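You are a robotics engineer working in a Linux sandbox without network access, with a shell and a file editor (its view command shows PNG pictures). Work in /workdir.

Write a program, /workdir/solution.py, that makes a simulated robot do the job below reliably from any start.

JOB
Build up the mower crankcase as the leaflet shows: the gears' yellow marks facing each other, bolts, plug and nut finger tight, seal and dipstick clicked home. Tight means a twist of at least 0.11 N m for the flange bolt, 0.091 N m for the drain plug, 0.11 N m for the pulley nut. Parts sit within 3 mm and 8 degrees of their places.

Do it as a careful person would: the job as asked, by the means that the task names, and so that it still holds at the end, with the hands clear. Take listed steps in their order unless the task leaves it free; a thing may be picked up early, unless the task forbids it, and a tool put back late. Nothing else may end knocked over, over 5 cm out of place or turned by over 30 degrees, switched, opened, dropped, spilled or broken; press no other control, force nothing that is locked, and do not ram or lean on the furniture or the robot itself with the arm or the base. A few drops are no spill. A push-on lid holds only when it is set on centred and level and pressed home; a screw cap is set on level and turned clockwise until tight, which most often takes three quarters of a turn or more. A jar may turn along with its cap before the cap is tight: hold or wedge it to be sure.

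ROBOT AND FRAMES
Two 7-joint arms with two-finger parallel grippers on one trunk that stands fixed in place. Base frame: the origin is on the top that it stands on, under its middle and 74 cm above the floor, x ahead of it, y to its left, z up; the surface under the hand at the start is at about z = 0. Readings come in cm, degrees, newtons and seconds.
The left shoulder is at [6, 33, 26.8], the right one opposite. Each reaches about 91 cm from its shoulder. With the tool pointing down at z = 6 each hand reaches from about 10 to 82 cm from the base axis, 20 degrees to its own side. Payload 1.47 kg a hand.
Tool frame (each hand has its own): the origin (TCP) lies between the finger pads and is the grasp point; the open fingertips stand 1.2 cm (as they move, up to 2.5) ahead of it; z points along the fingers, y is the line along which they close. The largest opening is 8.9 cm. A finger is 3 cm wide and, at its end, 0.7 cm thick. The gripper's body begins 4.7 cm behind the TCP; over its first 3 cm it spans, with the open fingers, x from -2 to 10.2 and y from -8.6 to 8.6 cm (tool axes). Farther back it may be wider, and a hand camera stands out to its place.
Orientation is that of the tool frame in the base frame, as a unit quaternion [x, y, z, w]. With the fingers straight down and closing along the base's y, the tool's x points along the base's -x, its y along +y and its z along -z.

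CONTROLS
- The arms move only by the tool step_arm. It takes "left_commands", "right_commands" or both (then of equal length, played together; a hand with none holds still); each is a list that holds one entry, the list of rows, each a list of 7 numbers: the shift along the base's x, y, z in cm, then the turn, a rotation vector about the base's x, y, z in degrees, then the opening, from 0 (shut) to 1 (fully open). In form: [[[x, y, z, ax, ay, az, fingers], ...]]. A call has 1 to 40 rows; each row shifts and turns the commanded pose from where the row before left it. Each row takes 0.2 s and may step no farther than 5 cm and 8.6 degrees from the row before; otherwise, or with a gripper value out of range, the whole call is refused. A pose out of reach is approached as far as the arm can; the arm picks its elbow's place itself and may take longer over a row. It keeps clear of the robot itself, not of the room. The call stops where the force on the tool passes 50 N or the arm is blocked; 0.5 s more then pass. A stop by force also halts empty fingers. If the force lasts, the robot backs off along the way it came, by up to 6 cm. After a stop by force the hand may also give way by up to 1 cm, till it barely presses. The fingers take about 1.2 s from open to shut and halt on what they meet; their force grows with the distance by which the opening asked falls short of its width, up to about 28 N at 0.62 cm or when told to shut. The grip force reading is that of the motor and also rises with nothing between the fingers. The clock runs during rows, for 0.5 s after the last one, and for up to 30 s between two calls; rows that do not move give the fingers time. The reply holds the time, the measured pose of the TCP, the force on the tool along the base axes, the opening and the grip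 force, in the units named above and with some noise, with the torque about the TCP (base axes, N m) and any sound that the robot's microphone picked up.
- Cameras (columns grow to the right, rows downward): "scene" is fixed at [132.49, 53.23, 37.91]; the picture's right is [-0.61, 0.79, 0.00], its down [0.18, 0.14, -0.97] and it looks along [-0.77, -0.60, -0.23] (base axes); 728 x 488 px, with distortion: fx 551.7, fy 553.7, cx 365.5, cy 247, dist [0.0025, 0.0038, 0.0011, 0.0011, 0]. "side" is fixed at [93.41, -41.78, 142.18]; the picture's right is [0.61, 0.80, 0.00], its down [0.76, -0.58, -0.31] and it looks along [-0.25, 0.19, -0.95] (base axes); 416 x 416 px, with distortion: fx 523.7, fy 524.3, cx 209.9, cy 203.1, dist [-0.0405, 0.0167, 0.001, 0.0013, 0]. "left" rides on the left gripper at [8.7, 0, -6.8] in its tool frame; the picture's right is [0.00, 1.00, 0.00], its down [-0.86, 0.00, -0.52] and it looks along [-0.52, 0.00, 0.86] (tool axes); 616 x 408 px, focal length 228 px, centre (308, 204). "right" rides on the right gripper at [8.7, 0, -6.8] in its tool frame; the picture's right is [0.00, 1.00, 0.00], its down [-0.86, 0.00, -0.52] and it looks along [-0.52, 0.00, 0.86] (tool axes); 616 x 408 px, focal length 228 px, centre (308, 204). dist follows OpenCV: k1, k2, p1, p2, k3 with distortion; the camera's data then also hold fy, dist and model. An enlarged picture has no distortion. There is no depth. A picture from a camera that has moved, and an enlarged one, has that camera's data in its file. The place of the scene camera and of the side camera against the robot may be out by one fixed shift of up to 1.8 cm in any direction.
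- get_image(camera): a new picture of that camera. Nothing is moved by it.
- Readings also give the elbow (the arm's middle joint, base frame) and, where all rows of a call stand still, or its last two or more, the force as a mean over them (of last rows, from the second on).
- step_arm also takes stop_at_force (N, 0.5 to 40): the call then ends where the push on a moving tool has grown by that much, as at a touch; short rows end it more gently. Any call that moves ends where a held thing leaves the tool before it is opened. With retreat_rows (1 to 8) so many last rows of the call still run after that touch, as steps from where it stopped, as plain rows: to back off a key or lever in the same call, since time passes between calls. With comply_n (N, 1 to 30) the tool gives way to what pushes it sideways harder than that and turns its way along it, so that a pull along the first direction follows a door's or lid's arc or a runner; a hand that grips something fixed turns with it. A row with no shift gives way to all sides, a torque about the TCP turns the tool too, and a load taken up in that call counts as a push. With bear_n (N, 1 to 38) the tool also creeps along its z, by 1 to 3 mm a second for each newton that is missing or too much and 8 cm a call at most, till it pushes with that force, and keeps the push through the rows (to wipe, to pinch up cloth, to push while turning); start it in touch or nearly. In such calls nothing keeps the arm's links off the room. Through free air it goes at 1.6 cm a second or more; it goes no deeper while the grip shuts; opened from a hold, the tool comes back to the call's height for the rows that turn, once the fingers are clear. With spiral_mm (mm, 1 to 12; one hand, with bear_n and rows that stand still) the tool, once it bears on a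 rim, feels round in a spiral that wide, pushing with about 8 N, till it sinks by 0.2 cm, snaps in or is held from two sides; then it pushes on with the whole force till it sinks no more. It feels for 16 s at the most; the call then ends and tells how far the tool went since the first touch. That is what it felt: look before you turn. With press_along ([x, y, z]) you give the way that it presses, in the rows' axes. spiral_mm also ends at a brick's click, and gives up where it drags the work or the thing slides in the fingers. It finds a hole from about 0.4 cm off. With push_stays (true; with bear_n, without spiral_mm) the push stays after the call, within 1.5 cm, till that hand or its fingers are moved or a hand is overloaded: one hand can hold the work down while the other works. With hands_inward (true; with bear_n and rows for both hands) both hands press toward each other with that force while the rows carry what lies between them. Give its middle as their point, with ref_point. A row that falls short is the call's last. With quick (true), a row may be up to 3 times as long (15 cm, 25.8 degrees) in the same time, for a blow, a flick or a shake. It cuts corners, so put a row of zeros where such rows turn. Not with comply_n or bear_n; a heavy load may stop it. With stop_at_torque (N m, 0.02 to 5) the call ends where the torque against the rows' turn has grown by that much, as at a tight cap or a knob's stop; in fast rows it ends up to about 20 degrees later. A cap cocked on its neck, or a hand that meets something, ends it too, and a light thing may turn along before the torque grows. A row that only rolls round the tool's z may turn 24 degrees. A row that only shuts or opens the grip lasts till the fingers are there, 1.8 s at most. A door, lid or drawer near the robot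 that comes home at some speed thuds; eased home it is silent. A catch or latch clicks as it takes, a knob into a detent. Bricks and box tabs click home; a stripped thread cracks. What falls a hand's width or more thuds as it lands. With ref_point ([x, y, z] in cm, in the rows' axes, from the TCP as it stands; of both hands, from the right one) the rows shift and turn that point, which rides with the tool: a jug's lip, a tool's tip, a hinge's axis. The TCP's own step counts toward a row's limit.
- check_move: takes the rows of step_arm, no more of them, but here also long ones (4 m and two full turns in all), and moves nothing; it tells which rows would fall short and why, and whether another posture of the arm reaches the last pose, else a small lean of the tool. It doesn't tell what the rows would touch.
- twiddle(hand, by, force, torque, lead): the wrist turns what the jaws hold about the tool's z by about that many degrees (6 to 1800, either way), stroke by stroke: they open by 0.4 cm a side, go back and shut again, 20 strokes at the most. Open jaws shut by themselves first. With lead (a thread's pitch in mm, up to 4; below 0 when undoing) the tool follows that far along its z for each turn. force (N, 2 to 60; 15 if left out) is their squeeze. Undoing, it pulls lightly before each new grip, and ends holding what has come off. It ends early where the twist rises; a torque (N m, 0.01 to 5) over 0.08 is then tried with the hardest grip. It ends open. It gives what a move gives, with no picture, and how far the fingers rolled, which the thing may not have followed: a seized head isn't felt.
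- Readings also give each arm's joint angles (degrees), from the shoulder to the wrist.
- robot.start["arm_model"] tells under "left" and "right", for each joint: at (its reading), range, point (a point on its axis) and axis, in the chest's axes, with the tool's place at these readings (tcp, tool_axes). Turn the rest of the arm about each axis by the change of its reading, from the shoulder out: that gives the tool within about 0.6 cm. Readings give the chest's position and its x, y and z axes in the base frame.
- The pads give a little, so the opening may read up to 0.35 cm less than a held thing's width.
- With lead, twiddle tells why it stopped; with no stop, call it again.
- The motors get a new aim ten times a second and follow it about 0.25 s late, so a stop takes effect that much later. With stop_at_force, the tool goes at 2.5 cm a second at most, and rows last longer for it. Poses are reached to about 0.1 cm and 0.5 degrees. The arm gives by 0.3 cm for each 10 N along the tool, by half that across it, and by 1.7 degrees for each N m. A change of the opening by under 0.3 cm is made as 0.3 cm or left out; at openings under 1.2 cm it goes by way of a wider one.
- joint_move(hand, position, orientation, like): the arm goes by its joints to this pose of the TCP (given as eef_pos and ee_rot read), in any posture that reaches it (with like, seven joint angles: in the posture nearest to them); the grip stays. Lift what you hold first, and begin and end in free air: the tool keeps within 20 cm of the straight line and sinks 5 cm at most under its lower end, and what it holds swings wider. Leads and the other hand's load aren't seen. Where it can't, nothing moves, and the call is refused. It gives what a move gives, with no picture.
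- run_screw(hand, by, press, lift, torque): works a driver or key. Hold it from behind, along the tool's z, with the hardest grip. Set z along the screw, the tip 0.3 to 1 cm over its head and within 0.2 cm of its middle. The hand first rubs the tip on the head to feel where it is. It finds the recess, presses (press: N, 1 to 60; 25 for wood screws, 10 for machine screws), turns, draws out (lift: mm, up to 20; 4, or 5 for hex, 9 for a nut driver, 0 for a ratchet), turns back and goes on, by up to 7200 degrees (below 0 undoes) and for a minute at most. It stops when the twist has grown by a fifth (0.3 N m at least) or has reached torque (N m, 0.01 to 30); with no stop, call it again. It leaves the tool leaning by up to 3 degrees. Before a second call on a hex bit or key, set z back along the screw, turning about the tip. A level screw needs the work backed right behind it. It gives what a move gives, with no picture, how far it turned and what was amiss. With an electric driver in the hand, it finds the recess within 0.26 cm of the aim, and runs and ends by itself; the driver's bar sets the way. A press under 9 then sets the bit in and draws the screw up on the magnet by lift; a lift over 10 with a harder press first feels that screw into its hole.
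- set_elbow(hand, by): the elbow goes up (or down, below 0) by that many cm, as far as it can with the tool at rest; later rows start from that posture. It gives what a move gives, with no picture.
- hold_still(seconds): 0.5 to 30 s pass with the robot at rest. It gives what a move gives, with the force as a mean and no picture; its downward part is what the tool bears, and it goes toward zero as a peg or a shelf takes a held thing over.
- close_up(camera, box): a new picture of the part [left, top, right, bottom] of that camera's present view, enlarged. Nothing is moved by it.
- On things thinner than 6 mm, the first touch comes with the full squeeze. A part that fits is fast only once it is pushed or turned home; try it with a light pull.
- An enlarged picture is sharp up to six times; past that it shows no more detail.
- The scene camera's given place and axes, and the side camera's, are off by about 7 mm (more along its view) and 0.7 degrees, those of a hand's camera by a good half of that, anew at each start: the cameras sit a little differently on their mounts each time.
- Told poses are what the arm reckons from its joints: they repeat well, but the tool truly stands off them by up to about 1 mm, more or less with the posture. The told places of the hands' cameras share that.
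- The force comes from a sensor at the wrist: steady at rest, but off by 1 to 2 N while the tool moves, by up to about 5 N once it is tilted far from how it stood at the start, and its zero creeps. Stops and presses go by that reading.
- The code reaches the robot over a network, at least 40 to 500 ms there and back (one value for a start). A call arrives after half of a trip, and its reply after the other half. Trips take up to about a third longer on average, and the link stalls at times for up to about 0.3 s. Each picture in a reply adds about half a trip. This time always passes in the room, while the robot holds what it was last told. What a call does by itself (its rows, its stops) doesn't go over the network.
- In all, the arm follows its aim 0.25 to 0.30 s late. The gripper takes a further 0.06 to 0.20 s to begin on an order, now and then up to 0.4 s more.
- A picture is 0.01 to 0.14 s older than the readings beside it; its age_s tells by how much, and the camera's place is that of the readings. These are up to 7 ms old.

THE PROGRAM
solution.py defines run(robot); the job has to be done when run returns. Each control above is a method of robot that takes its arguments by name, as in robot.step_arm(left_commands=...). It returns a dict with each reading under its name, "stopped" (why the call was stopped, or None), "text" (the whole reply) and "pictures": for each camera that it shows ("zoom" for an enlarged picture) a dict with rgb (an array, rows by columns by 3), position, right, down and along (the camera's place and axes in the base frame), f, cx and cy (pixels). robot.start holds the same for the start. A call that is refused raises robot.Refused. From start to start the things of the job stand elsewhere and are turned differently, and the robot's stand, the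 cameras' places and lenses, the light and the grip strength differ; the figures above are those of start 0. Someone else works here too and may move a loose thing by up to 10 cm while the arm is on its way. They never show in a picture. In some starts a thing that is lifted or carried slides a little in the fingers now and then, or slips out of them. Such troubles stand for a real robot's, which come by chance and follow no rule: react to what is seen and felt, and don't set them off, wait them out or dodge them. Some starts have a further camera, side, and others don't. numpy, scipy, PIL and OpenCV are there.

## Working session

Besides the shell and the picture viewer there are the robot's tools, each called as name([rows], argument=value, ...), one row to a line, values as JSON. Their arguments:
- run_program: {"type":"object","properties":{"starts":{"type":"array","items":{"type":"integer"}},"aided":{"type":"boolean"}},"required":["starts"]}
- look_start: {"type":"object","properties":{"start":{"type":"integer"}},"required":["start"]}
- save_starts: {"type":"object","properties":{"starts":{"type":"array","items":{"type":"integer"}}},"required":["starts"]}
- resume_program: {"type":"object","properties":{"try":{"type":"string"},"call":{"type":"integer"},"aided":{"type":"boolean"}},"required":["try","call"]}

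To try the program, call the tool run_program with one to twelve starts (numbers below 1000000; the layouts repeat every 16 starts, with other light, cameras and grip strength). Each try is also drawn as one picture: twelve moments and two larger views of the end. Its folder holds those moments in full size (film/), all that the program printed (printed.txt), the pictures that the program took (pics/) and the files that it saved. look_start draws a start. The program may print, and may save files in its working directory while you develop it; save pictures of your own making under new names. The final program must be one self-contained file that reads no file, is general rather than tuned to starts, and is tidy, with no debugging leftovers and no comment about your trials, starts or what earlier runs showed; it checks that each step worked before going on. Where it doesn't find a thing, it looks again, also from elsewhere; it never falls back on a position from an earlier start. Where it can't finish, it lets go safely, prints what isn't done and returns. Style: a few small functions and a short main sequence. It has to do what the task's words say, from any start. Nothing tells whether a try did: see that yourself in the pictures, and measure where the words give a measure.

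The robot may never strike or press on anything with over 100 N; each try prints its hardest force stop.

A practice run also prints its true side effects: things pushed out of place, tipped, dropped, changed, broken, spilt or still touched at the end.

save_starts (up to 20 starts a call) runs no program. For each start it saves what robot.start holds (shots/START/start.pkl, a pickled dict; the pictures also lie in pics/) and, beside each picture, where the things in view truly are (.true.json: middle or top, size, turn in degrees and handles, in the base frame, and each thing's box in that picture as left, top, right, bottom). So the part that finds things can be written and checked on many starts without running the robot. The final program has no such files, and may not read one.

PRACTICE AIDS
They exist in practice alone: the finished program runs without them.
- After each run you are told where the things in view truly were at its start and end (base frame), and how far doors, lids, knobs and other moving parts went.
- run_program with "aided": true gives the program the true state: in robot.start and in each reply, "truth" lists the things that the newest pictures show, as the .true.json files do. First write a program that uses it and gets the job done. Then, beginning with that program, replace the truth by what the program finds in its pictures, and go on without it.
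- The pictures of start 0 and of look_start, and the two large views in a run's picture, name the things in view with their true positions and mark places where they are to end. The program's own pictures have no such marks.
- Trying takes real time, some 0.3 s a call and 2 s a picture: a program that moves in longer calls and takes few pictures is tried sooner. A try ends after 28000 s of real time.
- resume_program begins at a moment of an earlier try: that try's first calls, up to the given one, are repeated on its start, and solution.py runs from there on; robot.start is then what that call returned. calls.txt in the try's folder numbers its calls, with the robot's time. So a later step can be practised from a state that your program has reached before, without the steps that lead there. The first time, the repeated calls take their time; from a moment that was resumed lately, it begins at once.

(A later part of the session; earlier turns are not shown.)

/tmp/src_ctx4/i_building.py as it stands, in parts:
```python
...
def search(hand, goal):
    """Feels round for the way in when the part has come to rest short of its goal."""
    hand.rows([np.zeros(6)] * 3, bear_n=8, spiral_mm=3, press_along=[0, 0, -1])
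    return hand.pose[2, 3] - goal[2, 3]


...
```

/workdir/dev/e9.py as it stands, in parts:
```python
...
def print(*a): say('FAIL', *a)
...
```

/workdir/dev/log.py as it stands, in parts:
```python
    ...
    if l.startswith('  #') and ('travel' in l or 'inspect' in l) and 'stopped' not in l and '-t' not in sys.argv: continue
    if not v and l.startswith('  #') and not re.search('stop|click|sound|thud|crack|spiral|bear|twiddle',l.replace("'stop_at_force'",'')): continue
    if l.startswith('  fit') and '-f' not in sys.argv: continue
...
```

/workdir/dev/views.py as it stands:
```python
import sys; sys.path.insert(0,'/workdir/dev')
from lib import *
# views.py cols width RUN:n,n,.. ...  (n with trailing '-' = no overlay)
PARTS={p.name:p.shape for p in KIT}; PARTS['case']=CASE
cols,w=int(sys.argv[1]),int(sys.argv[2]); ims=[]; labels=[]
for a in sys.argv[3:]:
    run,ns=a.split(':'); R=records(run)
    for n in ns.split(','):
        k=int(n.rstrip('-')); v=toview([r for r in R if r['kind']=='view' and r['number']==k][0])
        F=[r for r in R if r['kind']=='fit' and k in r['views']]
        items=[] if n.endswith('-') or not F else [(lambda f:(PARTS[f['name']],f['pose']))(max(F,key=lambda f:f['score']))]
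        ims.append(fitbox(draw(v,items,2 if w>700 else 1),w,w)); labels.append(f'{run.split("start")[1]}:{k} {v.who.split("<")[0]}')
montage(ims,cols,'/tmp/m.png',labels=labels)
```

```bash
cd /workdir; sed -i "s/    if not v and l.startswith('  #')/    l=re.sub(r'stops so far: \\\\d+, the hardest at \\\\d+ N','',l).replace('(the readings are from after the stop); the commanded pose is now the measured one','')\n    if not v and l.startswith('  #')/" dev/log.py; for s in 0 1 3 4 8 10 13 14; do echo "== $s"; python3 dev/log.py 021_start$s 6 7 -v | grep -E "EXAMINE|LOWERED|sink.*(15|40)|stop_at_force': (15|40)" | sed -E "s/feel<sink//; s/\{'stop_at_force': ([0-9]+)\}/F\1/; s/EXAMINE dowel \(\(\[([^,]*),([^,]*),([^,]*),([^,]*),.*\]\), \((.*)\), (np.)?(.).*/ EX xy\1,\2 z\3 tilt\4 s\5 \7/; s/ #[0-9]+ t=[0-9]+ . \[[0-9]+\]//; s/p=\[[^ ]+ [^ ]+ ([^ ]+)\] f=\[[^ ]+ [^ ]+ ([^ ]+)\] g=[^ ]+/z\1 f\2/; s/ row.*TOUCH/ T/; s/LOWERED (.)[a-z]+ \[[^ ]+ [^ ]+ ([^ ]+) ([^ ]+) .*/\nLOW \1 z\2 tilt\3/" | tr '\n' '|' | sed 's/| |/\n/g; s/  */ /g' | cut -c1-700; echo; done; python3 - <<'E'
import json,glob
f=glob.glob('/workdir/shots/0/pics/*scene*.true.json')[0]; d=json.load(open(f)); print(d.keys(), d['things'][6])
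E
```

```text
== 0
 F20 z12.45 f15.9 | F20 z12.68 f15. 
LOW T z8.72 tilt5.33| EX xy0.01, 0.01 z 0.19 tilt 2.65 s0.69 F| F15 z13.53 f0.9 T| EX xy-0. , -0.01 z 0.22 tilt 3.35 s0.69 F| F40 z13.49 f1.2 T| EX xy0. , -0.01 z 0.08 tilt 2.54 s0.69 T
LOW F z8.93 tilt6.86
LOW F z8.95 tilt4.19
LOW F z9.12 tilt6.72
LOW T z8.56 tilt0.12| EX xy-0. , -0.26 z 0.23 tilt 0.82 s0.63 F| F15 z13.49 f0.8 T| EX xy0.12, -0.11 z 0.3 tilt 2.43 s0.78 F| F40 z13.42 f28.9 |

== 1
 |LOW T z8.79 tilt5.41| EX xy0.01, -0.02 z 0.25 tilt 1.6 s0.63 F| F15 z13.58 f1.9 T| EX xy0.03, -0.04 z 0.3 tilt 2.56 s0.61 F| F40 z13.53 f2.2 T| EX xy0.03, 0.01 z 0.49 tilt 6.24 s0.73 F| F40 z13.51 f2.1 T| EX xy0.05, -0.02 z 0.25 tilt 3.15 s0.63 F| F40 z13.5 f2.4 T| EX xy-0.02, 0.02 z 0.42 tilt 6.83 s0.75 F| F40 z13.46 f2. T| EX xy0.02, 0.01 z 0.35 tilt 5.06 s0.71 F| F40 z13.48 f2.2 T| EX xy0.04, -0.02 z 0.18 tilt 2.79 s0.59 F| F40 z13.47 f2.2 T| EX xy-0.01, 0.01 z 0.35 tilt 6.16 s0.74 F| F40 z13.46 f2.1 T| EX xy0.01, -0.05 z 0.29 tilt 4.39 s0.61 F| F40 z13.44 f2.2 T| EX xy0.06, -0.03 z 0.21 tilt 3.03 s0.66 F| F40 z13.41 f2.1 T
LOW F z8.88 tilt6.74| F20 z12.74 f15.2 
LOW T z7.98 tilt3.11| EX xy0.05, -0.04 z 0.34 tilt 4.15 s0.59 F| F15 z13.6 f1.1 T| EX xy0.06, -0.03 z 0.53 tilt 6.43 s0.75 F| F40 z13.59 f1.7 T| EX xy0.08, -0.04 z 0.42 tilt 4.44 s0.6 F| F40 z13.56 f1.9 T| EX xy0.01, -0.02 z 0.41 tilt 6.45 s0.7 F| F40 z13.57 f1.9 T| EX xy0.07, -0.04 z 0.31 tilt 4.25 s0.63 F| F40 z13.55 f1.7 T| EX xy0.02, -0.04 z 0.31 tilt 5.43 s0.65 F| F40 z13.54 f1.8 T| EX xy0.1 , -0.04 z 0.31 tilt 3.75 s0.58 F| F40 z13.52 f34.7 |

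== 3
 F20 z12.79 f15. 
LOW T z7.74 tilt1.46| EX xy0.01, -0.02 z 0.26 tilt 2.55 s0.53 F| F15 z13.73 f1.6 T| EX xy-0.04, -0.01 z 0.5 tilt 5.04 s0.56 F| F40 z13.7 f2.8 T| EX xy-0.06, 0.03 z 0.15 tilt 0.67 s0.55 F| F40 z13.68 f2.9 T| EX xy0. , 0. z 0.89 tilt 2.62 s0.56 F| F40 z13.68 f1.9 T| EX xy0.03, -0.02 z 0.22 tilt 0.65 s0.54 F| F40 z13.67 f2.2 T| EX xy-0.02, 0.05 z -0.12 tilt 0.67 s0.53 T
LOW T z8.78 tilt5.95| EX xy-0.05, -0. z 0.33 tilt 6.99 s0.7 F| F15 z13.59 f0.9 T| EX xy-0.02, 0.07 z 0.09 tilt 0.79 s0.53 T|

== 4
 F20 z12.72 f17. 
LOW F z9.02 tilt13.25
LOW F z9.02 tilt6.59
LOW F z9.02 tilt5.43
LOW T z8.69 tilt8.13| EX xy-0.02, 0.04 z 0.77 tilt 0.88 s0.5 F| F15 z13.68 f0.8 T| EX xy-0.03, 0.03 z 0.67 tilt 0.37 s0.47 F| F40 z13.68 f2. T| EX xy-0. , 0.02 z 0.74 tilt 0.99 s0.6 F| F40 z13.64 f1.7 T| EX xy-0.01, -0.01 z -0.04 tilt 1.35 s0.6 T| F20 z12.62 f15.6 
LOW T z8.09 tilt3.21| EX xy0.03, 0.01 z 0.02 tilt 0.87 s0.54 T|

== 8
 F20 z12.69 f15.5 
LOW F z9.34 tilt2.79
LOW T z8.69 tilt1.03| EX xy0.02, -0.07 z 0.88 tilt 3.35 s0.56 F| F15 z13.59 f1.6 T| EX xy0.07, 0.02 z 0.25 tilt 4.79 s0.54 F| F40 z13.57 f3.1 T| EX xy-0. , -0.08 z 0.09 tilt 3.48 s0.61 T| F20 z12.58 f15.2 
LOW T z8.82 tilt7.56| EX xy0.03, 0.08 z 0.2 tilt 0.67 s0.51 F| F15 z13.55 f1.9 T| EX xy-0.07, 0.02 z 0.18 tilt 6.02 s0.58 F| F40 z13.46 f33.5 | EX xy0.02, 0.01 z -0.07 tilt 1.07 s0.67 T|

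== 10
 |LOW T z8.58 tilt10.86| EX xy-0.05, -0.07 z 0.11 tilt 5.74 s0.52 T
LOW T z8.28 tilt6.17| EX xy-0.03, 0.07 z -0.05 tilt 2.27 s0.65 T|

== 13
 |LOW F z8.98 tilt2.95
LOW T z8.74 tilt6.79| EX xy-0.04, -0.06 z 0.23 tilt 5.64 s0.66 F| F15 z13.55 f0.6 T| EX xy0.01, -0.03 z 0.27 tilt 4.99 s0.67 F| F40 z13.52 f1.8 T| EX xy-0.05, 0.06 z -0.16 tilt 0.92 s0.57 F| F40 z13.51 f1.6 T| EX xy-0.07, -0.01 z -0.14 tilt 1.58 s0.59 T| F20 z12.66 f15.1 
LOW T z8.69 tilt5.65| EX xy-0.05, 0.03 z -0.11 tilt 1.48 s0.63 T|

== 14
 |LOW T z8.57 tilt11.09| EX xy-0.02, 0.01 z 0.18 tilt 3.33 s0.67 F| F15 z13.57 f0.9 T| EX xy0.04, 0.05 z 0.73 tilt 5.24 s0.68 F| F40 z13.55 f1.4 T| EX xy-0.02, -0. z 0.25 tilt 5.24 s0.68 F| F40 z13.56 f1.5 T| EX xy-0.01, 0.01 z 0.27 tilt 5.01 s0.69 F| F40 z13.52 f1.4 T| EX xy-0.02, 0.04 z 0.27 tilt 4.83 s0.67 F| F40 z13.53 f1.4 T| EX xy-0.03, -0. z 0.21 tilt 5.3 s0.69 F| F40 z13.52 f1.2 T| EX xy0.01, 0.02 z 0.23 tilt 4.86 s0.68 F| F40 z13.52 f1.9 T| EX xy-0.06, -0.01 z -0.04 tilt 2.36 s0.63 T
LOW T z8.54 tilt3.82| EX xy0.09, 0.03 z 0.23 tilt 1.35 s0.76 F| F15 z13.35 f0.3 hardest press of base, trunk or arm so far: 71 N stops so far: 1 T| EX xy0.1 , 0.01 z 0.18 tilt 0.69 s0.72 F| F40 z13.37 f30.9 hardest press of base, trunk or arm so far: 71 N | EX xy0.06, 0.03 z 0.23 tilt 2.19 s0.78 F| F40 z13.36 f31.1 hardest press of base, trunk or arm so far: 71 N |

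dict_keys(['time_s', 'things']) {'name': 'dowel pin', 'centre': [60.6, -17.8, 2.2], 'size': [1.0, 1.0, 2.4], 'yaw': -38.0, 'tilt': 0, 'foot_top_z': [1.0, 3.4], 'box': [294, 294, 299, 308]}
```

```bash
cd /workdir; python3 dev/log.py 021_start1 6 -f -v -w170 | sed -n '1,200p' | grep -n -E "LOWER|sink|spiral|examine" | head -24; grep -E "fit dowel v.* examine" runs/021_start1/out.txt | awk '{print $3}' | uniq | tr '\n' ' '
```

```text
14: LOWER from [43.4 6.03 9.75 0.34 94.36 -0.05] to 8.3
15: #965 t=1628 l [10] {'stop_at_force': 5} feel<sink p=[43.48 5.99 13.29] f=[2.1 -0.2 -0.3] g=1.01 row 5 (left): TOUCH
16: #966 t=1646 l [3] {'bear_n': 8, 'spiral_mm': 3, } lower<lower p=[43.43 5.98 12.67] f=[-0.2 -1.5 7.7] g=1.01 the left tool went since the first touch: [-0.05, -0.03, -0.4
17: #967 t=1647 l [4]  feel<sink p=[43.44 5.98 12.66] f=[1.3 0.3 0.4] g=1.01 row 3 (left): TOUCH
18: #968 t=1649 l [7] {'stop_at_force': 20} feel<sink p=[43.58 5.96 12.57] f=[-4.4 4.8 17.7] g=1.01 
19: #969 t=1651 l [9] {'stop_at_force': 38} feel<sink p=[43.77 5.91 11.99] f=[-8.9 10.8 34.7] g=1.01 
21: LOWERED True [43.47 6.06 8.79 5.41 -29.05 0.43]
24: fit dowel v267 examine s=0.58 d=[0.06 -0.03 0.2 1.15 -0.96 -0.02] -> [43.52 6.02 8.5 1.5 -129.79 -0.06]
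29: #983 t=1668 l [10] {'stop_at_force': 15} feel<sink p=[43.43 6.01 13.58] f=[0.1 0.7 1.9] g=0.0 row 7 (left): TOUCH
32: fit dowel v269 examine s=0.61 d=[0.03 -0.04 0.3 -0.31 2.54 -0.02] -> [43.48 6.01 8.6 2.56 6.84 -0.05]
37: #995 t=1683 l [14] {'stop_at_force': 40} feel<sink p=[43.55 5.98 13.53] f=[-0.2 0.7 2.2] g=0.0 row 14 (left): TOUCH
40: fit dowel v271 examine s=0.73 d=[0.03 0.01 0.49 2.71 5.63 -0.07] -> [43.48 6.06 8.79 6.24 -25.76 0.03]
45: #1007 t=1699 l [15] {'stop_at_force': 40} feel<sink p=[43.52 6.02 13.51] f=[-0.2 0.6 2.1] g=0.0 row 15 (left): TOUCH
48: fit dowel v273 examine s=0.63 d=[0.05 -0.02 0.25 0.78 3.05 -0.03] -> [43.5 6.02 8.55 3.15 -14.29 -0.04]
53: #1019 t=1714 l [14] {'stop_at_force': 40} feel<sink p=[43.51 6.01 13.5] f=[0.4 0.5 2.4] g=0.0 row 13 (left): TOUCH
56: fit dowel v275 examine s=0.75 d=[-0.02 0.02 0.42 3.01 6.13 -0.06] -> [43.44 6.06 8.72 6.83 -26.2 0.07]
61: #1031 t=1729 l [15] {'stop_at_force': 40} feel<sink p=[43.54 6. 13.46] f=[-0.1 0.9 2.] g=0.0 row 15 (left): TOUCH
64: fit dowel v277 examine s=0.68 d=[0.03 0. 0.31 1.65 4.13 -0.05] -> [43.48 6.05 8.61 4.45 -21.82 -0.02]
69: #1043 t=1744 l [14] {'stop_at_force': 40} feel<sink p=[43.41 6. 13.48] f=[-0.2 0.8 2.2] g=0.0 row 14 (left): TOUCH
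72: fit dowel v279 examine s=0.59 d=[0.04 -0.02 0.18 0.02 2.79 -0.] -> [43.5 6.02 8.48 2.79 -0.32 -0.03]
77: #1055 t=1758 l [13] {'stop_at_force': 40} feel<sink p=[43.52 5.99 13.47] f=[0.3 0.3 2.2] g=0.0 row 12 (left): TOUCH
80: fit dowel v281 examine s=0.74 d=[-0.01 0.01 0.35 2.61 5.58 -0.07] -> [43.44 6.05 8.65 6.16 -25.13 0.03]
85: #1067 t=1774 l [14] {'stop_at_force': 40} feel<sink p=[43.44 6.05 13.46] f=[-0.2 0.9 2.1] g=0.0 row 13 (left): TOUCH
88: fit dowel v283 examine s=0.61 d=[0.01 -0.05 0.29 0.25 4.38 0.09] -> [43.46 5.99 8.59 4.39 -3.24 0.07]
v267 v269 v271 v273 v275 v277 v279 v281 v283 v285 v344 v346 v348 v350 v352 v354 v356 
```

```bash
cd /workdir; python3 dev/views.py 3 500 021_start1:266-,271-,272-,275,276,281-; ls /workdir/*.png /workdir/data | head -30
```

```text
/workdir/data:
inv0.pkl
inv1.pkl
inv10.pkl
inv11.pkl
inv12.pkl
inv13.pkl
inv14.pkl
inv15.pkl
inv2.pkl
inv3.pkl
inv4.pkl
inv5.pkl
inv6.pkl
inv7.pkl
inv8.pkl
inv9.pkl
survey0.pkl
survey1.pkl
survey10.pkl
survey11.pkl
survey12.pkl
survey13.pkl
survey14.pkl
survey15.pkl
survey2.pkl
survey3.pkl
survey4.pkl
survey5.pkl
survey6.pklls: cannot access '/workdir/*.png': No such file or directory
```

View /tmp/m.png

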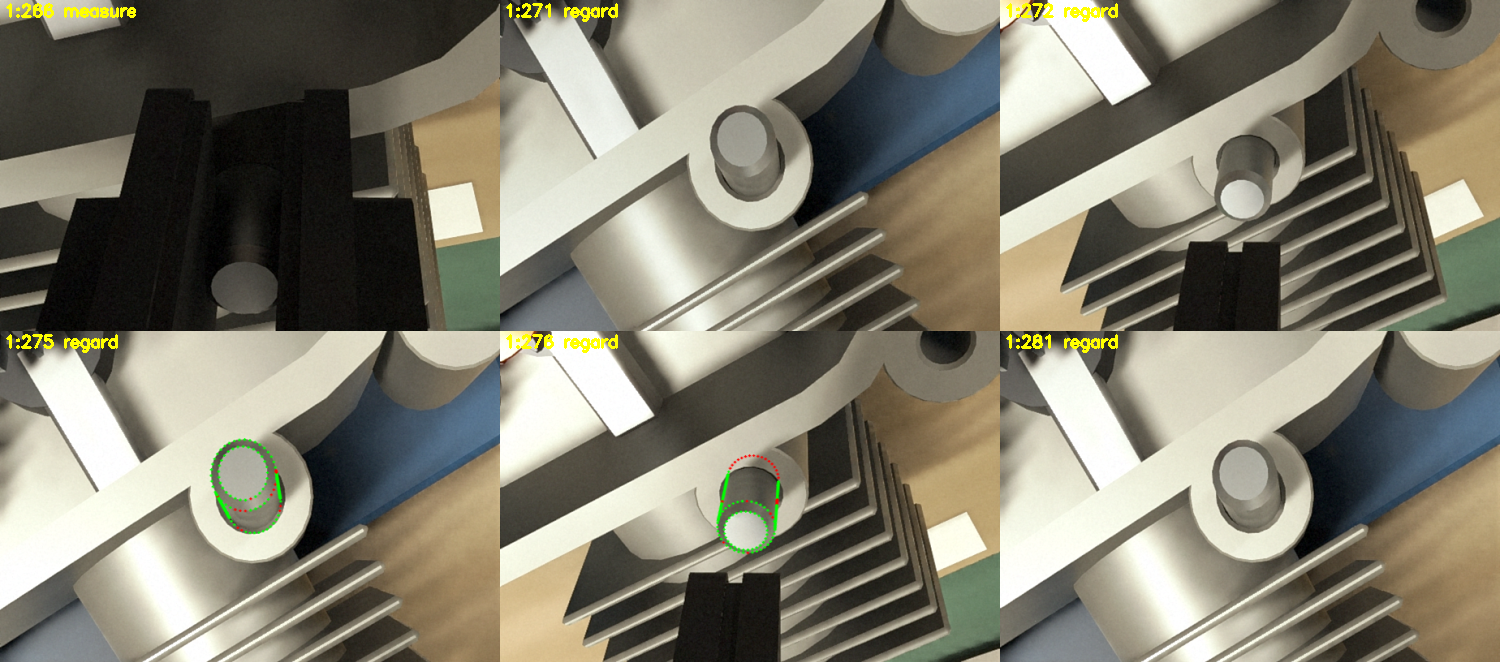

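```bash
cd /workdir; cat > dev/lowers.py <<'E'
import sys,re,glob,numpy as np
# lowers.py RUNPREFIX step...: each descent as depth of the part after every call
num=lambda s:np.array([float(x) for x in re.findall(r'-?\d+\.?\d*(?:e-?\d+)?',s)])
for st in sys.argv[2:]:
  for f in sorted(glob.glob(f'/workdir/runs/{sys.argv[1]}_start*/out.txt')):
    step=None; on=False; last=None
    for l in open(f):
        if l.startswith('STEP'): step=l.split()[1]
        if step!=st: continue
        m=re.search(r'p=\[(.*?)\] f=\[(.*?)\]',l)
        if l.startswith('  fit case'): K=num(l.split('->')[1])
        if l.startswith(' LOWER from'):
            on=True; h=num(l); p0=last; d=h[:2]-K[:2]; out=f"{f.split('start')[1].split('/')[0]:>2} s{st} at {d[0]:.2f},{d[1]:.2f} z{h[2]:.2f} t{h[3]:.1f} |"
        elif l.startswith(' LOWERED'):
            on=False; e=num(l); print(out,f"=> {l.split()[1][0]} z{e[2]:.2f} t{e[3]:.1f}")
        elif m and on:
            p=num(m[1])-p0; F=num(m[2]); k='S' if 'spiral' in l else 'F'+re.search(r"stop_at_force': (\d+)",l)[1] if 'stop_at_force' in l else 'm'
            out+=f" {k}{'T' if 'changed by' in l else ''} {p[0]:+.2f},{p[1]:+.2f} z{h[2]+p[2]:.2f}"+(f" f{F[0]:.0f},{F[1]:.0f},{F[2]:.0f}" if np.abs(F).max()>3 else '')+' |'
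        if m: last=num(m[1])
E
python3 dev/lowers.py 021 6 7 | cut -c1-250
```

```text
 0 s6 at -6.10,-4.04 z9.68 t0.1 | F5T +0.01,-0.03 z8.89 | F6T +0.01,-0.03 z8.87 | F20 +0.12,+0.06 z8.62 f-4,-1,15 | F38 +0.25,+0.13 z7.96 f-9,-2,32 | => T z8.72 t5.3
 1 s6 at -6.11,-4.03 z9.75 t0.3 | F5T +0.07,-0.03 z9.33 | S +0.02,-0.04 z8.71 f-0,-2,8 | F6T +0.03,-0.04 z8.70 | F20 +0.17,-0.06 z8.61 f-4,5,18 | F38 +0.36,-0.11 z8.03 f-9,11,35 | => T z8.79 t5.4
10 s6 at -5.99,-4.03 z9.75 t0.3 | F5T +0.02,+0.03 z9.35 | S -0.08,-0.11 z8.87 | F6T -0.08,-0.11 z8.87 | F20 +0.06,+0.08 z8.69 f-5,-3,16 | F38 +0.19,+0.20 z8.12 f-8,-7,31 | => T z8.58 t10.9
13 s6 at -6.03,-4.00 z9.73 t0.4 | F5T +0.06,-0.04 z9.13 | F6T +0.06,-0.04 z9.13 | F20 +0.26,-0.06 z8.72 f-3,5,17 | F38 +0.35,-0.06 z8.01 f-8,10,32 | => F z8.98 t3.0
13 s6 at -6.05,-3.99 z9.75 t0.2 | F5T +0.11,+0.07 z9.00 | F6T +0.11,+0.07 z9.00 | F20 +0.16,+0.16 z8.70 f-5,-4,17 | F38 +0.28,+0.27 z8.14 f-10,-9,34 | => T z8.74 t6.8
14 s6 at -6.08,-3.97 z9.73 t0.4 | F5T +0.05,+0.02 z9.34 | S -0.02,-0.17 z8.75 | F6T -0.01,-0.16 z8.75 | F20 +0.17,-0.05 z8.57 f-5,-3,17 | F38 +0.29,-0.02 z8.07 f-9,-5,33 | => T z8.57 t11.1
 3 s6 at -6.04,-3.95 z9.68 t0.1 | F5T +0.02,+0.02 z9.33 | S +0.10,-0.13 z8.73 | F6T +0.12,-0.09 z8.72 | F20 +0.21,+0.07 z8.65 f-4,-4,15 | F38 +0.44,+0.17 z7.83 f-6,-6,25 | => T z7.74 t1.5
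 4 s6 at -6.05,-3.96 z9.78 t0.2 | F5T +0.04,+0.03 z9.34 | S +0.16,+0.12 z8.70 f0,-9,10 | F6T +0.16,+0.16 z8.66 | F20 +0.19,+0.15 z8.66 f-6,-6,17 | F38 +0.44,+0.25 z7.97 f-8,-10,31 | => F z9.02 t13.2
 4 s6 at -6.02,-3.97 z9.67 t0.2 | F5T +0.01,+0.04 z9.34 | S -0.05,+0.05 z8.80 f5,0,4 | F6T -0.05,+0.05 z8.80 | F20 +0.09,+0.13 z8.66 f-4,-5,17 | F38 +0.21,+0.29 z8.12 f-9,-7,33 | => F z9.02 t6.6
 4 s6 at -6.11,-4.01 z9.74 t0.4 | F5T +0.07,+0.04 z9.33 | S +0.06,+0.10 z8.73 f2,-0,8 | F6T +0.04,+0.09 z8.73 | F20 +0.09,+0.09 z8.70 f-1,-3,16 | F38 +0.28,+0.23 z8.04 f-5,-8,33 | => F z9.02 t5.4
 4 s6 at -6.04,-3.95 z9.79 t0.0 | F5T +0.03,-0.04 z9.09 | F6T +0.03,-0.04 z9.08 | F20 +0.13,+0.09 z8.77 f-4,-6,18 | F38 +0.26,+0.24 z8.11 f-8,-8,35 | => T z8.69 t8.1
 8 s6 at -6.01,-3.94 z9.72 t0.3 | F5T +0.03,-0.09 z9.28 | S -0.16,-0.03 z8.69 f-1,1,14 | F6T -0.11,-0.07 z8.64 | F20 -0.05,-0.12 z8.58 f-5,4,16 | F38 +0.18,-0.12 z7.95 f-5,8,28 | => F z9.34 t2.8
 8 s6 at -6.05,-4.03 z9.77 t0.1 | F5T -0.01,+0.00 z9.27 | S -0.06,+0.04 z8.64 f9,-2,5 | F6T -0.07,+0.04 z8.64 | F20 +0.07,-0.02 z8.55 f-4,4,15 | F38 +0.23,-0.06 z8.06 f-7,9,31 | => T z8.69 t1.0
 0 s7 at 6.01,3.99 z9.62 t0.2 | F5T +0.05,+0.02 z9.28 | S +0.04,+0.03 z8.75 f-0,2,7 | F6T +0.04,+0.03 z8.75 | F20 +0.02,+0.01 z8.75 f-5,-1,14 | F38 +0.25,+0.13 z8.09 f-7,-3,29 | => F z8.93 t6.9
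 0 s7 at 6.04,3.99 z9.68 t0.2 | F5T +0.04,+0.01 z9.30 | S +0.10,-0.04 z8.72 f-2,3,6 | F6T +0.14,-0.06 z8.70 | F20 +0.14,-0.07 z8.70 f-5,7,14 | F38 +0.33,-0.19 z8.05 f-4,6,24 | => F z8.95 t4.2
 0 s7 at 6.04,3.96 z9.69 t0.3 | F5T +0.01,-0.01 z9.30 | S +0.19,-0.19 z8.68 f-6,9,8 | F6T +0.20,-0.20 z8.66 | F20 +0.20,-0.20 z8.66 f-8,6,14 | F38 +0.45,-0.30 z8.09 f-10,8,26 | => F z9.12 t6.7
 0 s7 at 6.05,3.94 z9.76 t0.1 | F5T +0.02,+0.00 z9.37 | S -0.15,+0.12 z8.77 f-3,-0,8 | F6T -0.13,+0.15 z8.74 | F20 -0.13,+0.14 z8.72 f-5,2,13 | F38 +0.13,-0.04 z8.15 f-6,3,24 | => T z8.56 t0.1
 1 s7 at 6.06,3.95 z9.70 t0.1 | F5T +0.05,+0.01 z9.07 | F6T +0.05,-0.01 z9.01 | F20 +0.14,-0.07 z8.73 f-4,2,17 | F38 +0.32,-0.15 z8.14 f-9,4,33 | => F z8.88 t6.7
 1 s7 at 6.09,4.05 z9.78 t0.5 | F5T +0.06,-0.05 z9.39 | S +0.09,-0.06 z8.72 f-7,-3,9 | F6T +0.22,-0.08 z8.63 | F20 +0.23,-0.12 z8.60 f-6,2,15 | F38 +0.51,-0.23 z7.83 f-8,3,26 | => T z7.98 t3.1
10 s7 at 6.06,4.00 z9.72 t0.1 | F5T +0.06,-0.03 z9.13 | S +0.11,-0.11 z8.43 f-6,8,8 | F6 +0.10,-0.11 z8.43 f-7,8,13 | F20 +0.28,-0.19 z8.11 f-6,8,18 | => T z8.28 t6.2
13 s7 at 6.04,4.03 z9.72 t0.1 | F5T +0.08,-0.02 z8.91 | F6T +0.08,-0.03 z8.91 | F20 +0.15,-0.03 z8.67 f-4,4,15 | F38 +0.33,-0.09 z8.04 f-9,6,30 | => T z8.69 t5.7
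14 s7 at 6.06,4.03 z9.66 t0.2 | F5T +0.03,-0.05 z9.29 | S +0.04,-0.04 z8.36 f-4,0,9 | F6 +0.05,-0.05 z8.35 f-6,1,12 | F20 +0.12,-0.07 z8.18 f-7,2,18 | => T z8.54 t3.8
 3 s7 at 6.06,3.95 z9.73 t0.1 | F5T +0.02,+0.06 z9.32 | S +0.10,+0.10 z8.72 f1,2,8 | F6T +0.11,+0.11 z8.71 f4,2,-1 | F20 +0.10,+0.08 z8.71 f-2,-2,13 | F38 +0.26,+0.22 z8.08 f-4,-5,24 | => T z8.78 t6.0
 4 s7 at 6.00,4.00 z9.73 t0.4 | F5T +0.04,-0.02 z9.35 | S +0.14,-0.15 z8.72 f-1,6,7 | F6T +0.15,-0.15 z8.71 | F20 +0.23,-0.16 z8.64 f-7,4,16 | F38 +0.48,-0.27 z8.07 f-10,6,30 | => T z8.09 t3.2
 8 s7 at 6.05,3.99 z9.76 t0.2 | F5T +0.11,+0.03 z9.30 | S +0.19,+0.07 z8.68 | F6T +0.20,+0.07 z8.68 | F20 +0.24,+0.09 z8.64 f-6,-5,15 | F38 +0.41,+0.21 z8.14 f-9,-7,27 | => T z8.82 t7.6
```

```bash
cd /workdir; ls runs | head -12 | tr '\n' ' '; ls runs/001_start0/pics runs/002_start0/pics 2>/dev/null | grep png | tr '\n' ' ' | cut -c1-900; ls /tmp/*.png | tr '\n' ' '; cat dev/mont.py | head -20
```

```text
002_start0 003_start0 004_start0 004_start1 004_start10 004_start11 004_start2 004_start3 004_start4 004_start5 004_start6 004_start7 000_left.png 000_right.png 000_scene.png 000_side.png 001_zoom.png 002_zoom.png 003_zoom.png 004_zoom.png 005_zoom.png 006_zoom.png 007_zoom.png 
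/tmp/m.png /tmp/m2.png import sys, cv2, numpy as np
def montage(ims, cols, out, scale=1.0, labels=None):
    ims=[cv2.imread(i) if isinstance(i,str) else i for i in ims]
    ims=[cv2.resize(i,None,fx=scale,fy=scale,interpolation=cv2.INTER_AREA if scale<1 else cv2.INTER_CUBIC) for i in ims]
    h=max(i.shape[0] for i in ims); w=max(i.shape[1] for i in ims)
    rows=(len(ims)+cols-1)//cols
    M=np.zeros((rows*h,cols*w,3),np.uint8)
    for k,i in enumerate(ims):
        if i.ndim==2: i=cv2.cvtColor(i,cv2.COLOR_GRAY2BGR)
        M[k//cols*h:k//cols*h+i.shape[0],k%cols*w:k%cols*w+i.shape[1]]=i
        if labels: cv2.putText(M,str(labels[k]),(k%cols*w+4,k//cols*h+16),0,0.55,(0,255,255),2)
    cv2.imwrite(out,M)
if __name__=='__main__':
    out,cols,scale=sys.argv[1],int(sys.argv[2]),float(sys.argv[3])
    fs=sys.argv[4:]
    montage(fs,cols,out,scale,[f.split('/')[-1][:-4] for f in fs])
```

```bash
cd /workdir; python3 dev/mont.py /tmp/m.png 4 0.4 runs/002_start0/pics/00[1-7]_zoom.png; python3 -c "
import cv2,glob
for f in sorted(glob.glob('/workdir/runs/00[23]_start0/pics/*zoom.png'))[:24]: print(f[14:],cv2.imread(f).shape[:2],end='; ')"
```

```text
002_start0/pics/001_zoom.png (485, 728); 002_start0/pics/002_zoom.png (485, 728); 002_start0/pics/003_zoom.png (485, 728); 002_start0/pics/004_zoom.png (485, 728); 002_start0/pics/005_zoom.png (485, 728); 002_start0/pics/006_zoom.png (408, 616); 002_start0/pics/007_zoom.png (408, 616); 003_start0/pics/004_zoom.png (408, 616); 003_start0/pics/005_zoom.png (408, 616); 003_start0/pics/009_zoom.png (408, 616); 003_start0/pics/012_zoom.png (408, 616); 003_start0/pics/013_zoom.png (408, 616); 003_start0/pics/017_zoom.png (408, 616); 003_start0/pics/018_zoom.png (408, 616); 003_start0/pics/022_zoom.png (408, 616); 003_start0/pics/024_zoom.png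 (408, 616); 003_start0/pics/026_zoom.png (408, 616); 003_start0/pics/029_zoom.png (408, 616); 003_start0/pics/031_zoom.png (408, 616); 003_start0/pics/033_zoom.png (408, 616); 003_start0/pics/036_zoom.png (408, 616); 003_start0/pics/038_zoom.png (408, 616); 003_start0/pics/040_zoom.png (408, 616); 003_start0/pics/043_zoom.png (408, 616); 
```

View /tmp/m.png

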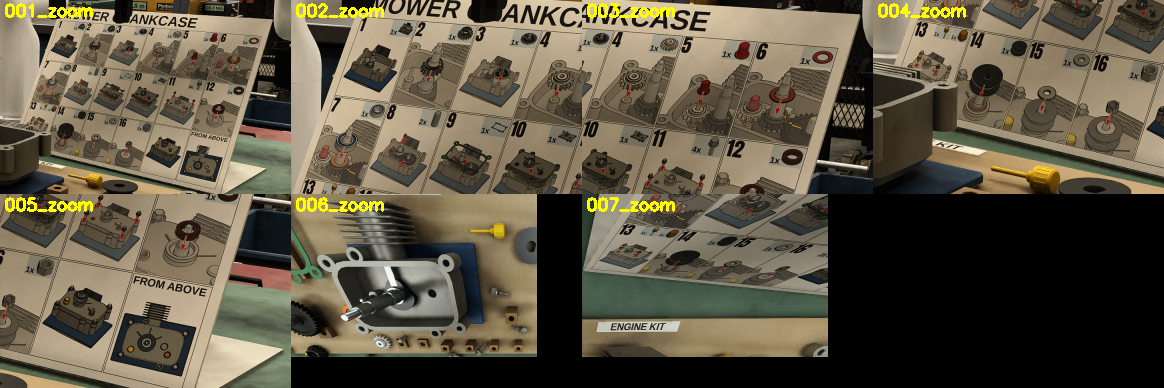

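```bash
cd /workdir; python3 -c "
import cv2
im=cv2.imread('runs/002_start0/pics/002_zoom.png')[250:485,180:728]; cv2.imwrite('/tmp/m.png',cv2.resize(im,None,fx=2.6,fy=2.6,interpolation=cv2.INTER_CUBIC))"
```

```text
(no output)
```

View /tmp/m.png

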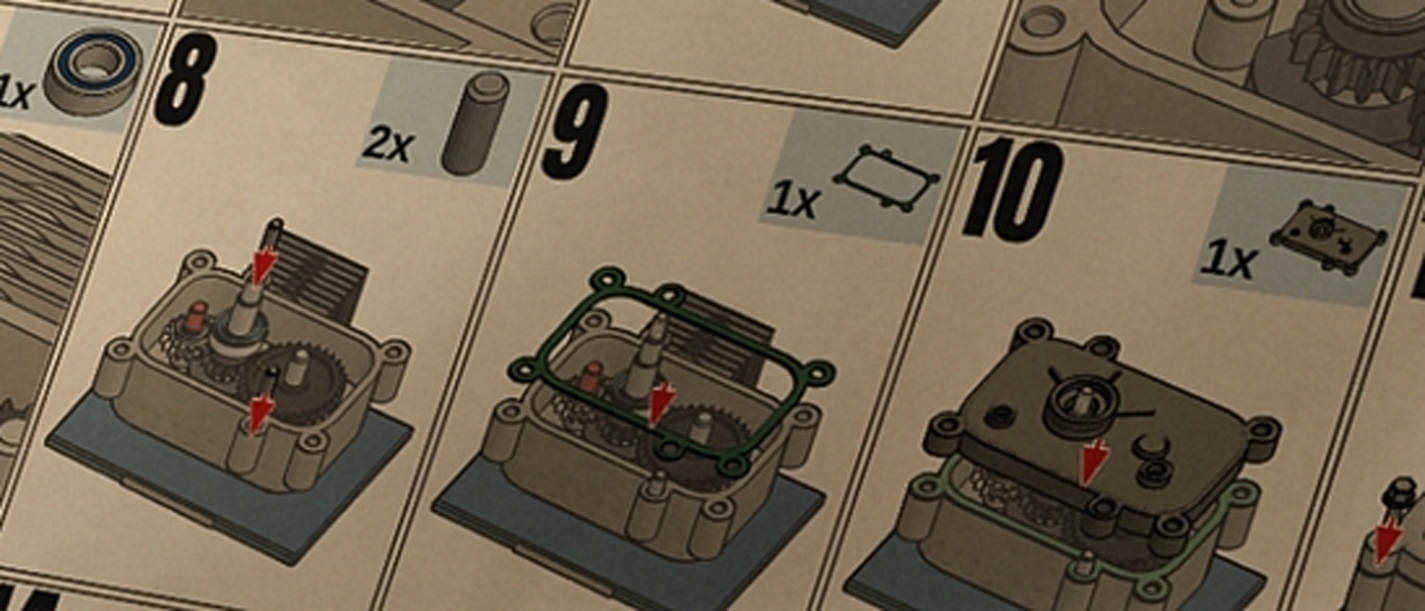

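```bash
cd /workdir; python3 dev/log.py 021_start4 10 14 15 16 19 -w330 | grep -E "STEP|twiddle|click|sound|EXAMINE|stop_at_force': 40|LOWERED" | sed 's/np\.//g'; echo; grep -h -o -E "(sound|microphone|heard)[^,;]*" runs/021_start*/out.txt | sed 's/[0-9.]\+/N/g' | cut -c1-80 | sort | uniq -c | sort -rn | head
```

```text
STEP 10 bolt call 698 t 1202.4
 LOWERED True [54.7 13.45 9.42 0.92 -121.6 28.96]
 #733 t=1317 l twiddle {'by': 1800, 'force': 15, 'torque': 0.18, 'lead': 1.25} screw_in<deliver p=[54.67 13.43 14.52] f=[-0.3 0.4 -0.1] g=1.92 fingers rolled: 1080.0 strokes: 7
 #734 t=1392 l twiddle {'by': 1800, 'force': 15, 'torque': 0.18, 'lead': 1.25} screw_in<deliver p=[54.66 13.42 14.21] f=[-0.5 0.7 0.] g=1.92 fingers rolled: 906.0 strokes: 8 stopped: the twist at the wrist rose to the torque asked for
 EXAMINE bolt (([0.08, -0.03, 0.09, 0.35, -4.3 , 19.06]), (0.67), True_)
STEP 14 seal call 980 t 2186.2
 LOWERED True [49.5 3.09 12.89 14.17 -56.87 -60.11]
 EXAMINE seal (([0.01, -0.01, 0.72, 13.44, -56.95, 0.99]), (0.67), False)
 #1018 t=2243 l [18] {'stop_at_force': 40} feel<sink p=[49.53 3.13 16.29] f=[0.3 0.4 0.5] g=2.23 row 17 (left): TOUCH
 EXAMINE seal (([0.02, -0.02, 0.19, 0.81, -17.33, 0.1]), (0.68), False_)
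 EXAMINE seal (([0.02, -0.04, 0.06, 1.29, -3.25, 0.07]), (0.67), True_)
STEP 15 dipstick call 1039 t 2269.9
 LOWERED True [52.44 -1.15 8.26 1.78 80.54 -30.28]
 EXAMINE dipstick (([-0.06, -0.02, 0.15, 0.21, -0.31, -0.02]), (0.51), False)
 EXAMINE dipstick (([-0.02, 0.02, 0.02, 0.19, -150.32, -0.03]), (0.5), True_)
STEP 16 drain plug call 1142 t 2420.7
 LOWERED True [51.88 10.09 11.6 0.53 149.23 -29.83]
 #1184 t=2543 r twiddle {'by': 1800, 'force': 15, 'torque': 0.18, 'lead': 1.25} screw_in<deliver p=[51.75 10.16 15.19] f=[0.1 1.4 0.2] g=2.36 fingers rolled: 1000.0 strokes: 7
 #1185 t=2565 r twiddle {'by': 1800, 'force': 15, 'torque': 0.18, 'lead': 1.25} screw_in<deliver p=[51.73 10.14 15.21] f=[0.1 1.3 0.] g=2.29 fingers rolled: 82.0 strokes: 3 stopped: the twist at the wrist rose to the torque asked for
 EXAMINE drain plug (([0.13, -0.06, 0.05, 0.31, 36.71, 29.84]), (0.77), True_)
STEP 19 nut call 1257 t 2665.4
 LOWERED True [49.6 3.08 16.75 0.46 142.49 30.34]
 #1298 t=2787 l twiddle {'by': 1800, 'force': 15, 'torque': 0.18, 'lead': 1.5} screw_in<deliver p=[49.55 3.13 19.05] f=[0.3 0.8 -0.3] g=2.64 fingers rolled: 1060.0 strokes: 7
 #1299 t=2847 l twiddle {'by': 1800, 'force': 15, 'torque': 0.18, 'lead': 1.5} screw_in<deliver p=[49.56 3.09 18.66] f=[0.1 1. -0.4] g=2.64 fingers rolled: 930.0 strokes: 6
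 #1300 t=2880 l twiddle {'by': 1800, 'force': 15, 'torque': 0.18, 'lead': 1.5} screw_in<deliver p=[49.59 3.11 18.53] f=[0.1 0.8 -0.1] g=2.64 fingers rolled: 163.0 strokes: 4 stopped: the twist at the wrist rose to the torque asked for
 EXAMINE nut (([0.1 , -0.03, 0.09, 1.11, -114.32, 30.31]), (0.78), True_)

      8 heard: snap stops so far: N
      4 heard: snap
      2 heard: snap hardest press of base
```

```bash
cd /workdir; python3 dev/lowers.py 021 10 11 12 13 16 19 | cut -c1-170 | awk 'NR%2==0'; python3 dev/lowers.py 021 14 15 | cut -c1-190
```

```text
Traceback (most recent call last):
  File "/workdir/dev/lowers.py", line 13, in <module>
    on=True; h=num(l); p0=last; d=h[:2]-K[:2]; out=f"{f.split('start')[1].split('/')[0]:>2} s{st} at {d[0]:.2f},{d[1]:.2f} z{h[2]:.2f} t{h[3]:.1f} |"
                                        ^
NameError: name 'K' is not defined
Traceback (most recent call last):
  File "/workdir/dev/lowers.py", line 13, in <module>
    on=True; h=num(l); p0=last; d=h[:2]-K[:2]; out=f"{f.split('start')[1].split('/')[0]:>2} s{st} at {d[0]:.2f},{d[1]:.2f} z{h[2]:.2f} t{h[3]:.1f} |"
                                        ^
NameError: name 'K' is not defined
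```

```bash
cd /workdir; sed -i "s/if l.startswith('  fit case'): K=num(l.split('->')\[1\])/if l.startswith('  fit') and ' sight ' in l: K=num(l.split('->')[1])/" dev/lowers.py; python3 dev/lowers.py 021 10 11 12 13 16 19 | cut -c1-170 | awk 'NR%3==0'; python3 dev/lowers.py 021 14 15 | cut -c1-190; for s in 0 3 4 8 10 13 14; do python3 dev/log.py 021_start$s 14 15 -v -w300 | grep -E "STEP|snap|stop_at_force': 40|EXAMINE" | sed -E "s/feel<sink//; s/\{'stop_at_force': ([0-9]+)\}/F\1/; s/EXAMINE [a-z]* \(\(\[([^,]*),([^,]*),([^,]*),([^,]*),.*\]\), \((.*)\), (np.)?(.).*/ EX z\3 t\4 \7/; s/ #[0-9]+ t=[0-9]+ . \[[0-9]+\]//; s/p=\[[^ ]+ [^ ]+ ([^ ]+)\] f=\[[^ ]+ [^ ]+ ([^ ]+)\] g=[^ ]+/z\1 f\2/; s/ row.*TOUCH/ T/; s/ call.*//; s/hardest press.* N//" | tr '\n' '|' | sed 's/  */ /g'; echo; done
```

```text
13 s10 at 5.01,8.47 z11.56 t0.4 | F5T +0.00,+0.02 z9.40 | => T z9.38 t1.1
 4 s10 at 5.07,8.37 z11.56 t0.3 | F5T +0.06,+0.06 z9.43 | => T z9.42 t0.9
13 s11 at -5.19,-8.49 z11.55 t0.2 | F5T +0.02,+0.00 z9.48 | => T z9.15 t3.1
 4 s11 at -5.18,-8.48 z11.57 t0.2 | F5T +0.09,-0.01 z9.50 | => T z9.46 t0.8
10 s12 at 5.14,-8.48 z11.61 t0.5 | F5 +0.01,+0.01 z9.45 | => T z9.41 t0.2
 0 s13 at -5.22,8.55 z11.51 t0.2 | F5T +0.06,-0.15 z9.41 f1,2,-6 | => T z9.07 t3.6
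 4 s13 at -5.12,8.44 z11.50 t0.4 | F5T +0.03,+0.00 z9.44 | => T z9.45 t2.4
13 s16 at 2.07,5.21 z12.25 t0.4 | F5T +0.04,-0.01 z11.60 | => T z11.57 t0.3
 4 s16 at 2.16,5.14 z12.28 t0.1 | F5T +0.14,+0.05 z11.62 | => T z11.60 t0.5
10 s19 at 0.11,-1.91 z17.41 t0.4 | F5 -0.02,+0.06 z16.74 | => T z16.72 t0.6
 3 s19 at -0.01,-1.83 z17.42 t0.3 | F5 +0.02,+0.04 z16.77 f1,-3,4 | => T z16.77 t0.8
 0 s14 at -0.06,-1.80 z13.70 t0.4 | F5 -0.03,-0.06 z12.68 | => T z12.77 t4.3
10 s14 at -0.04,-1.87 z14.15 t0.1 | F5T -0.02,-0.01 z14.03 | S -0.07,+0.10 z12.18 | F6 -0.09,+0.13 z12.54 | => F z13.12 t0.6
10 s14 at -0.06,-1.88 z14.15 t0.2 | F5T -0.07,+0.07 z13.75 | S -0.21,+0.08 z12.07 | F6 -0.23,+0.10 z12.52 | => F z13.08 t7.6
10 s14 at 0.04,-1.92 z13.70 t0.1 | F5T +0.02,+0.05 z13.02 | S -0.08,+0.20 z12.31 | F6 -0.12,+0.19 z12.53 | => T z12.76 t1.2
13 s14 at -0.03,-1.76 z13.70 t0.3 | F5T +0.03,-0.10 z12.69 | => T z12.88 t13.4
14 s14 at 0.06,-1.91 z13.76 t0.3 | F5T -0.01,+0.00 z12.94 | S -0.04,+0.13 z12.23 | F6 -0.04,+0.12 z12.56 | => T z12.91 t5.3
 3 s14 at -0.04,-1.82 z13.75 t0.2 | F5 -0.01,+0.01 z12.63 | => T z12.91 t15.1
 4 s14 at -0.02,-1.86 z13.72 t0.4 | F5T -0.03,+0.01 z12.64 | => T z12.89 t14.2
 8 s14 at -0.12,-1.86 z13.70 t0.3 | F5 +0.05,-0.01 z12.59 | => T z12.67 t3.1
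 0 s15 at 2.92,-5.85 z12.14 t0.4 | F5 +0.02,+0.03 z8.42 | => T z8.29 t1.6
10 s15 at 2.91,-5.96 z12.08 t0.3 | F5 -0.02,-0.01 z8.26 | => T z8.22 t1.8
13 s15 at 2.89,-5.95 z12.03 t0.1 | F5 +0.05,+0.03 z8.26 | => T z8.26 t0.4
14 s15 at 2.87,-6.03 z12.00 t0.4 | F5 -0.01,-0.01 z8.26 | => T z8.21 t0.2
 3 s15 at 2.87,-5.92 z12.03 t0.5 | F5T +0.04,+0.01 z11.48 | S -0.05,-0.12 z7.75 f1,-3,2 | F6 -0.04,-0.07 z8.23 f1,-3,1 | => T z8.25 t2.0
 4 s15 at 2.94,-6.01 z12.04 t0.1 | F5 +0.04,+0.03 z8.27 | => T z8.26 t1.8
 8 s15 at 2.86,-5.94 z12.03 t0.1 | F5 -0.03,+0.00 z8.27 | => T z8.21 t1.9
STEP 14 seal| EX z 0.19 t 0.36 F| F40 z15.61 f30.7 heard: snap | EX z 0.08 t 0.86 T|STEP 15 dipstick| EX z 0.12 t 0.77 F| F40 z15.96 f29.7 heard: snap | EX z -0. t 1.44 T|
STEP 14 seal| EX z 0.77 t 14.87 F| F40 z16.3 f0.8 T| EX z 0.54 t 8.83 F| F40 z15.63 f30.9 heard: snap| EX z 0.09 t 2.59 T|STEP 15 dipstick| EX z 0.08 t 1.18 F| F40 z15.94 f29.4 heard: snap| EX z -0. t 1.29 T|
STEP 14 seal| EX z 0.72 t 13.44 F| F40 z16.29 f0.5 T| EX z 0.19 t 0.81 F| F40 z15.69 f30.7 heard: snap | EX z 0.06 t 1.29 T|STEP 15 dipstick| EX z 0.15 t 0.21 F| F40 z16.03 f29.7 heard: snap | EX z 0.02 t 0.19 T|
STEP 14 seal| EX z 0.22 t 0.65 F| F40 z15.71 f29.4 heard: snap | EX z 0.1 t 1.32 T|STEP 15 dipstick| EX z 0.09 t 1.03 F| F40 z16.15 f28.7 | EX z 0.19 t 1.6 F| F40 z16.05 f30.4 heard: snap | EX z 0.06 t 1.91 T|
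STEP 14 seal| EX z 0.21 t 0.26 F| F40 z15.74 f0. heard: snap T| EX z 0.04 t 0.33 T|STEP 15 dipstick| EX z 0.07 t 1.11 F| F40 z16.02 f28.7 heard: snap | EX z 0.05 t 1.42 T|
STEP 14 seal| EX z 0.63 t 6.61 F| F40 z16.21 f0.8 T| EX z 0.49 t 7.55 F| F40 z15.66 f29.4 heard: snap| EX z 0.05 t 1.19 T|STEP 15 dipstick| EX z 0.18 t 1.12 F| F40 z15.98 f26.4 heard: snap| EX z 0.01 t 1.1 T|
STEP 14 seal| EX z 0.17 t 1.14 F| F40 z15.63 f31.2 heard: snap | EX z 0.07 t 1.1 T|STEP 15 dipstick| EX z 0.11 t 0.5 F| F40 z16. f30.2 heard: snap | EX z 0.03 t 1.06 T|
```

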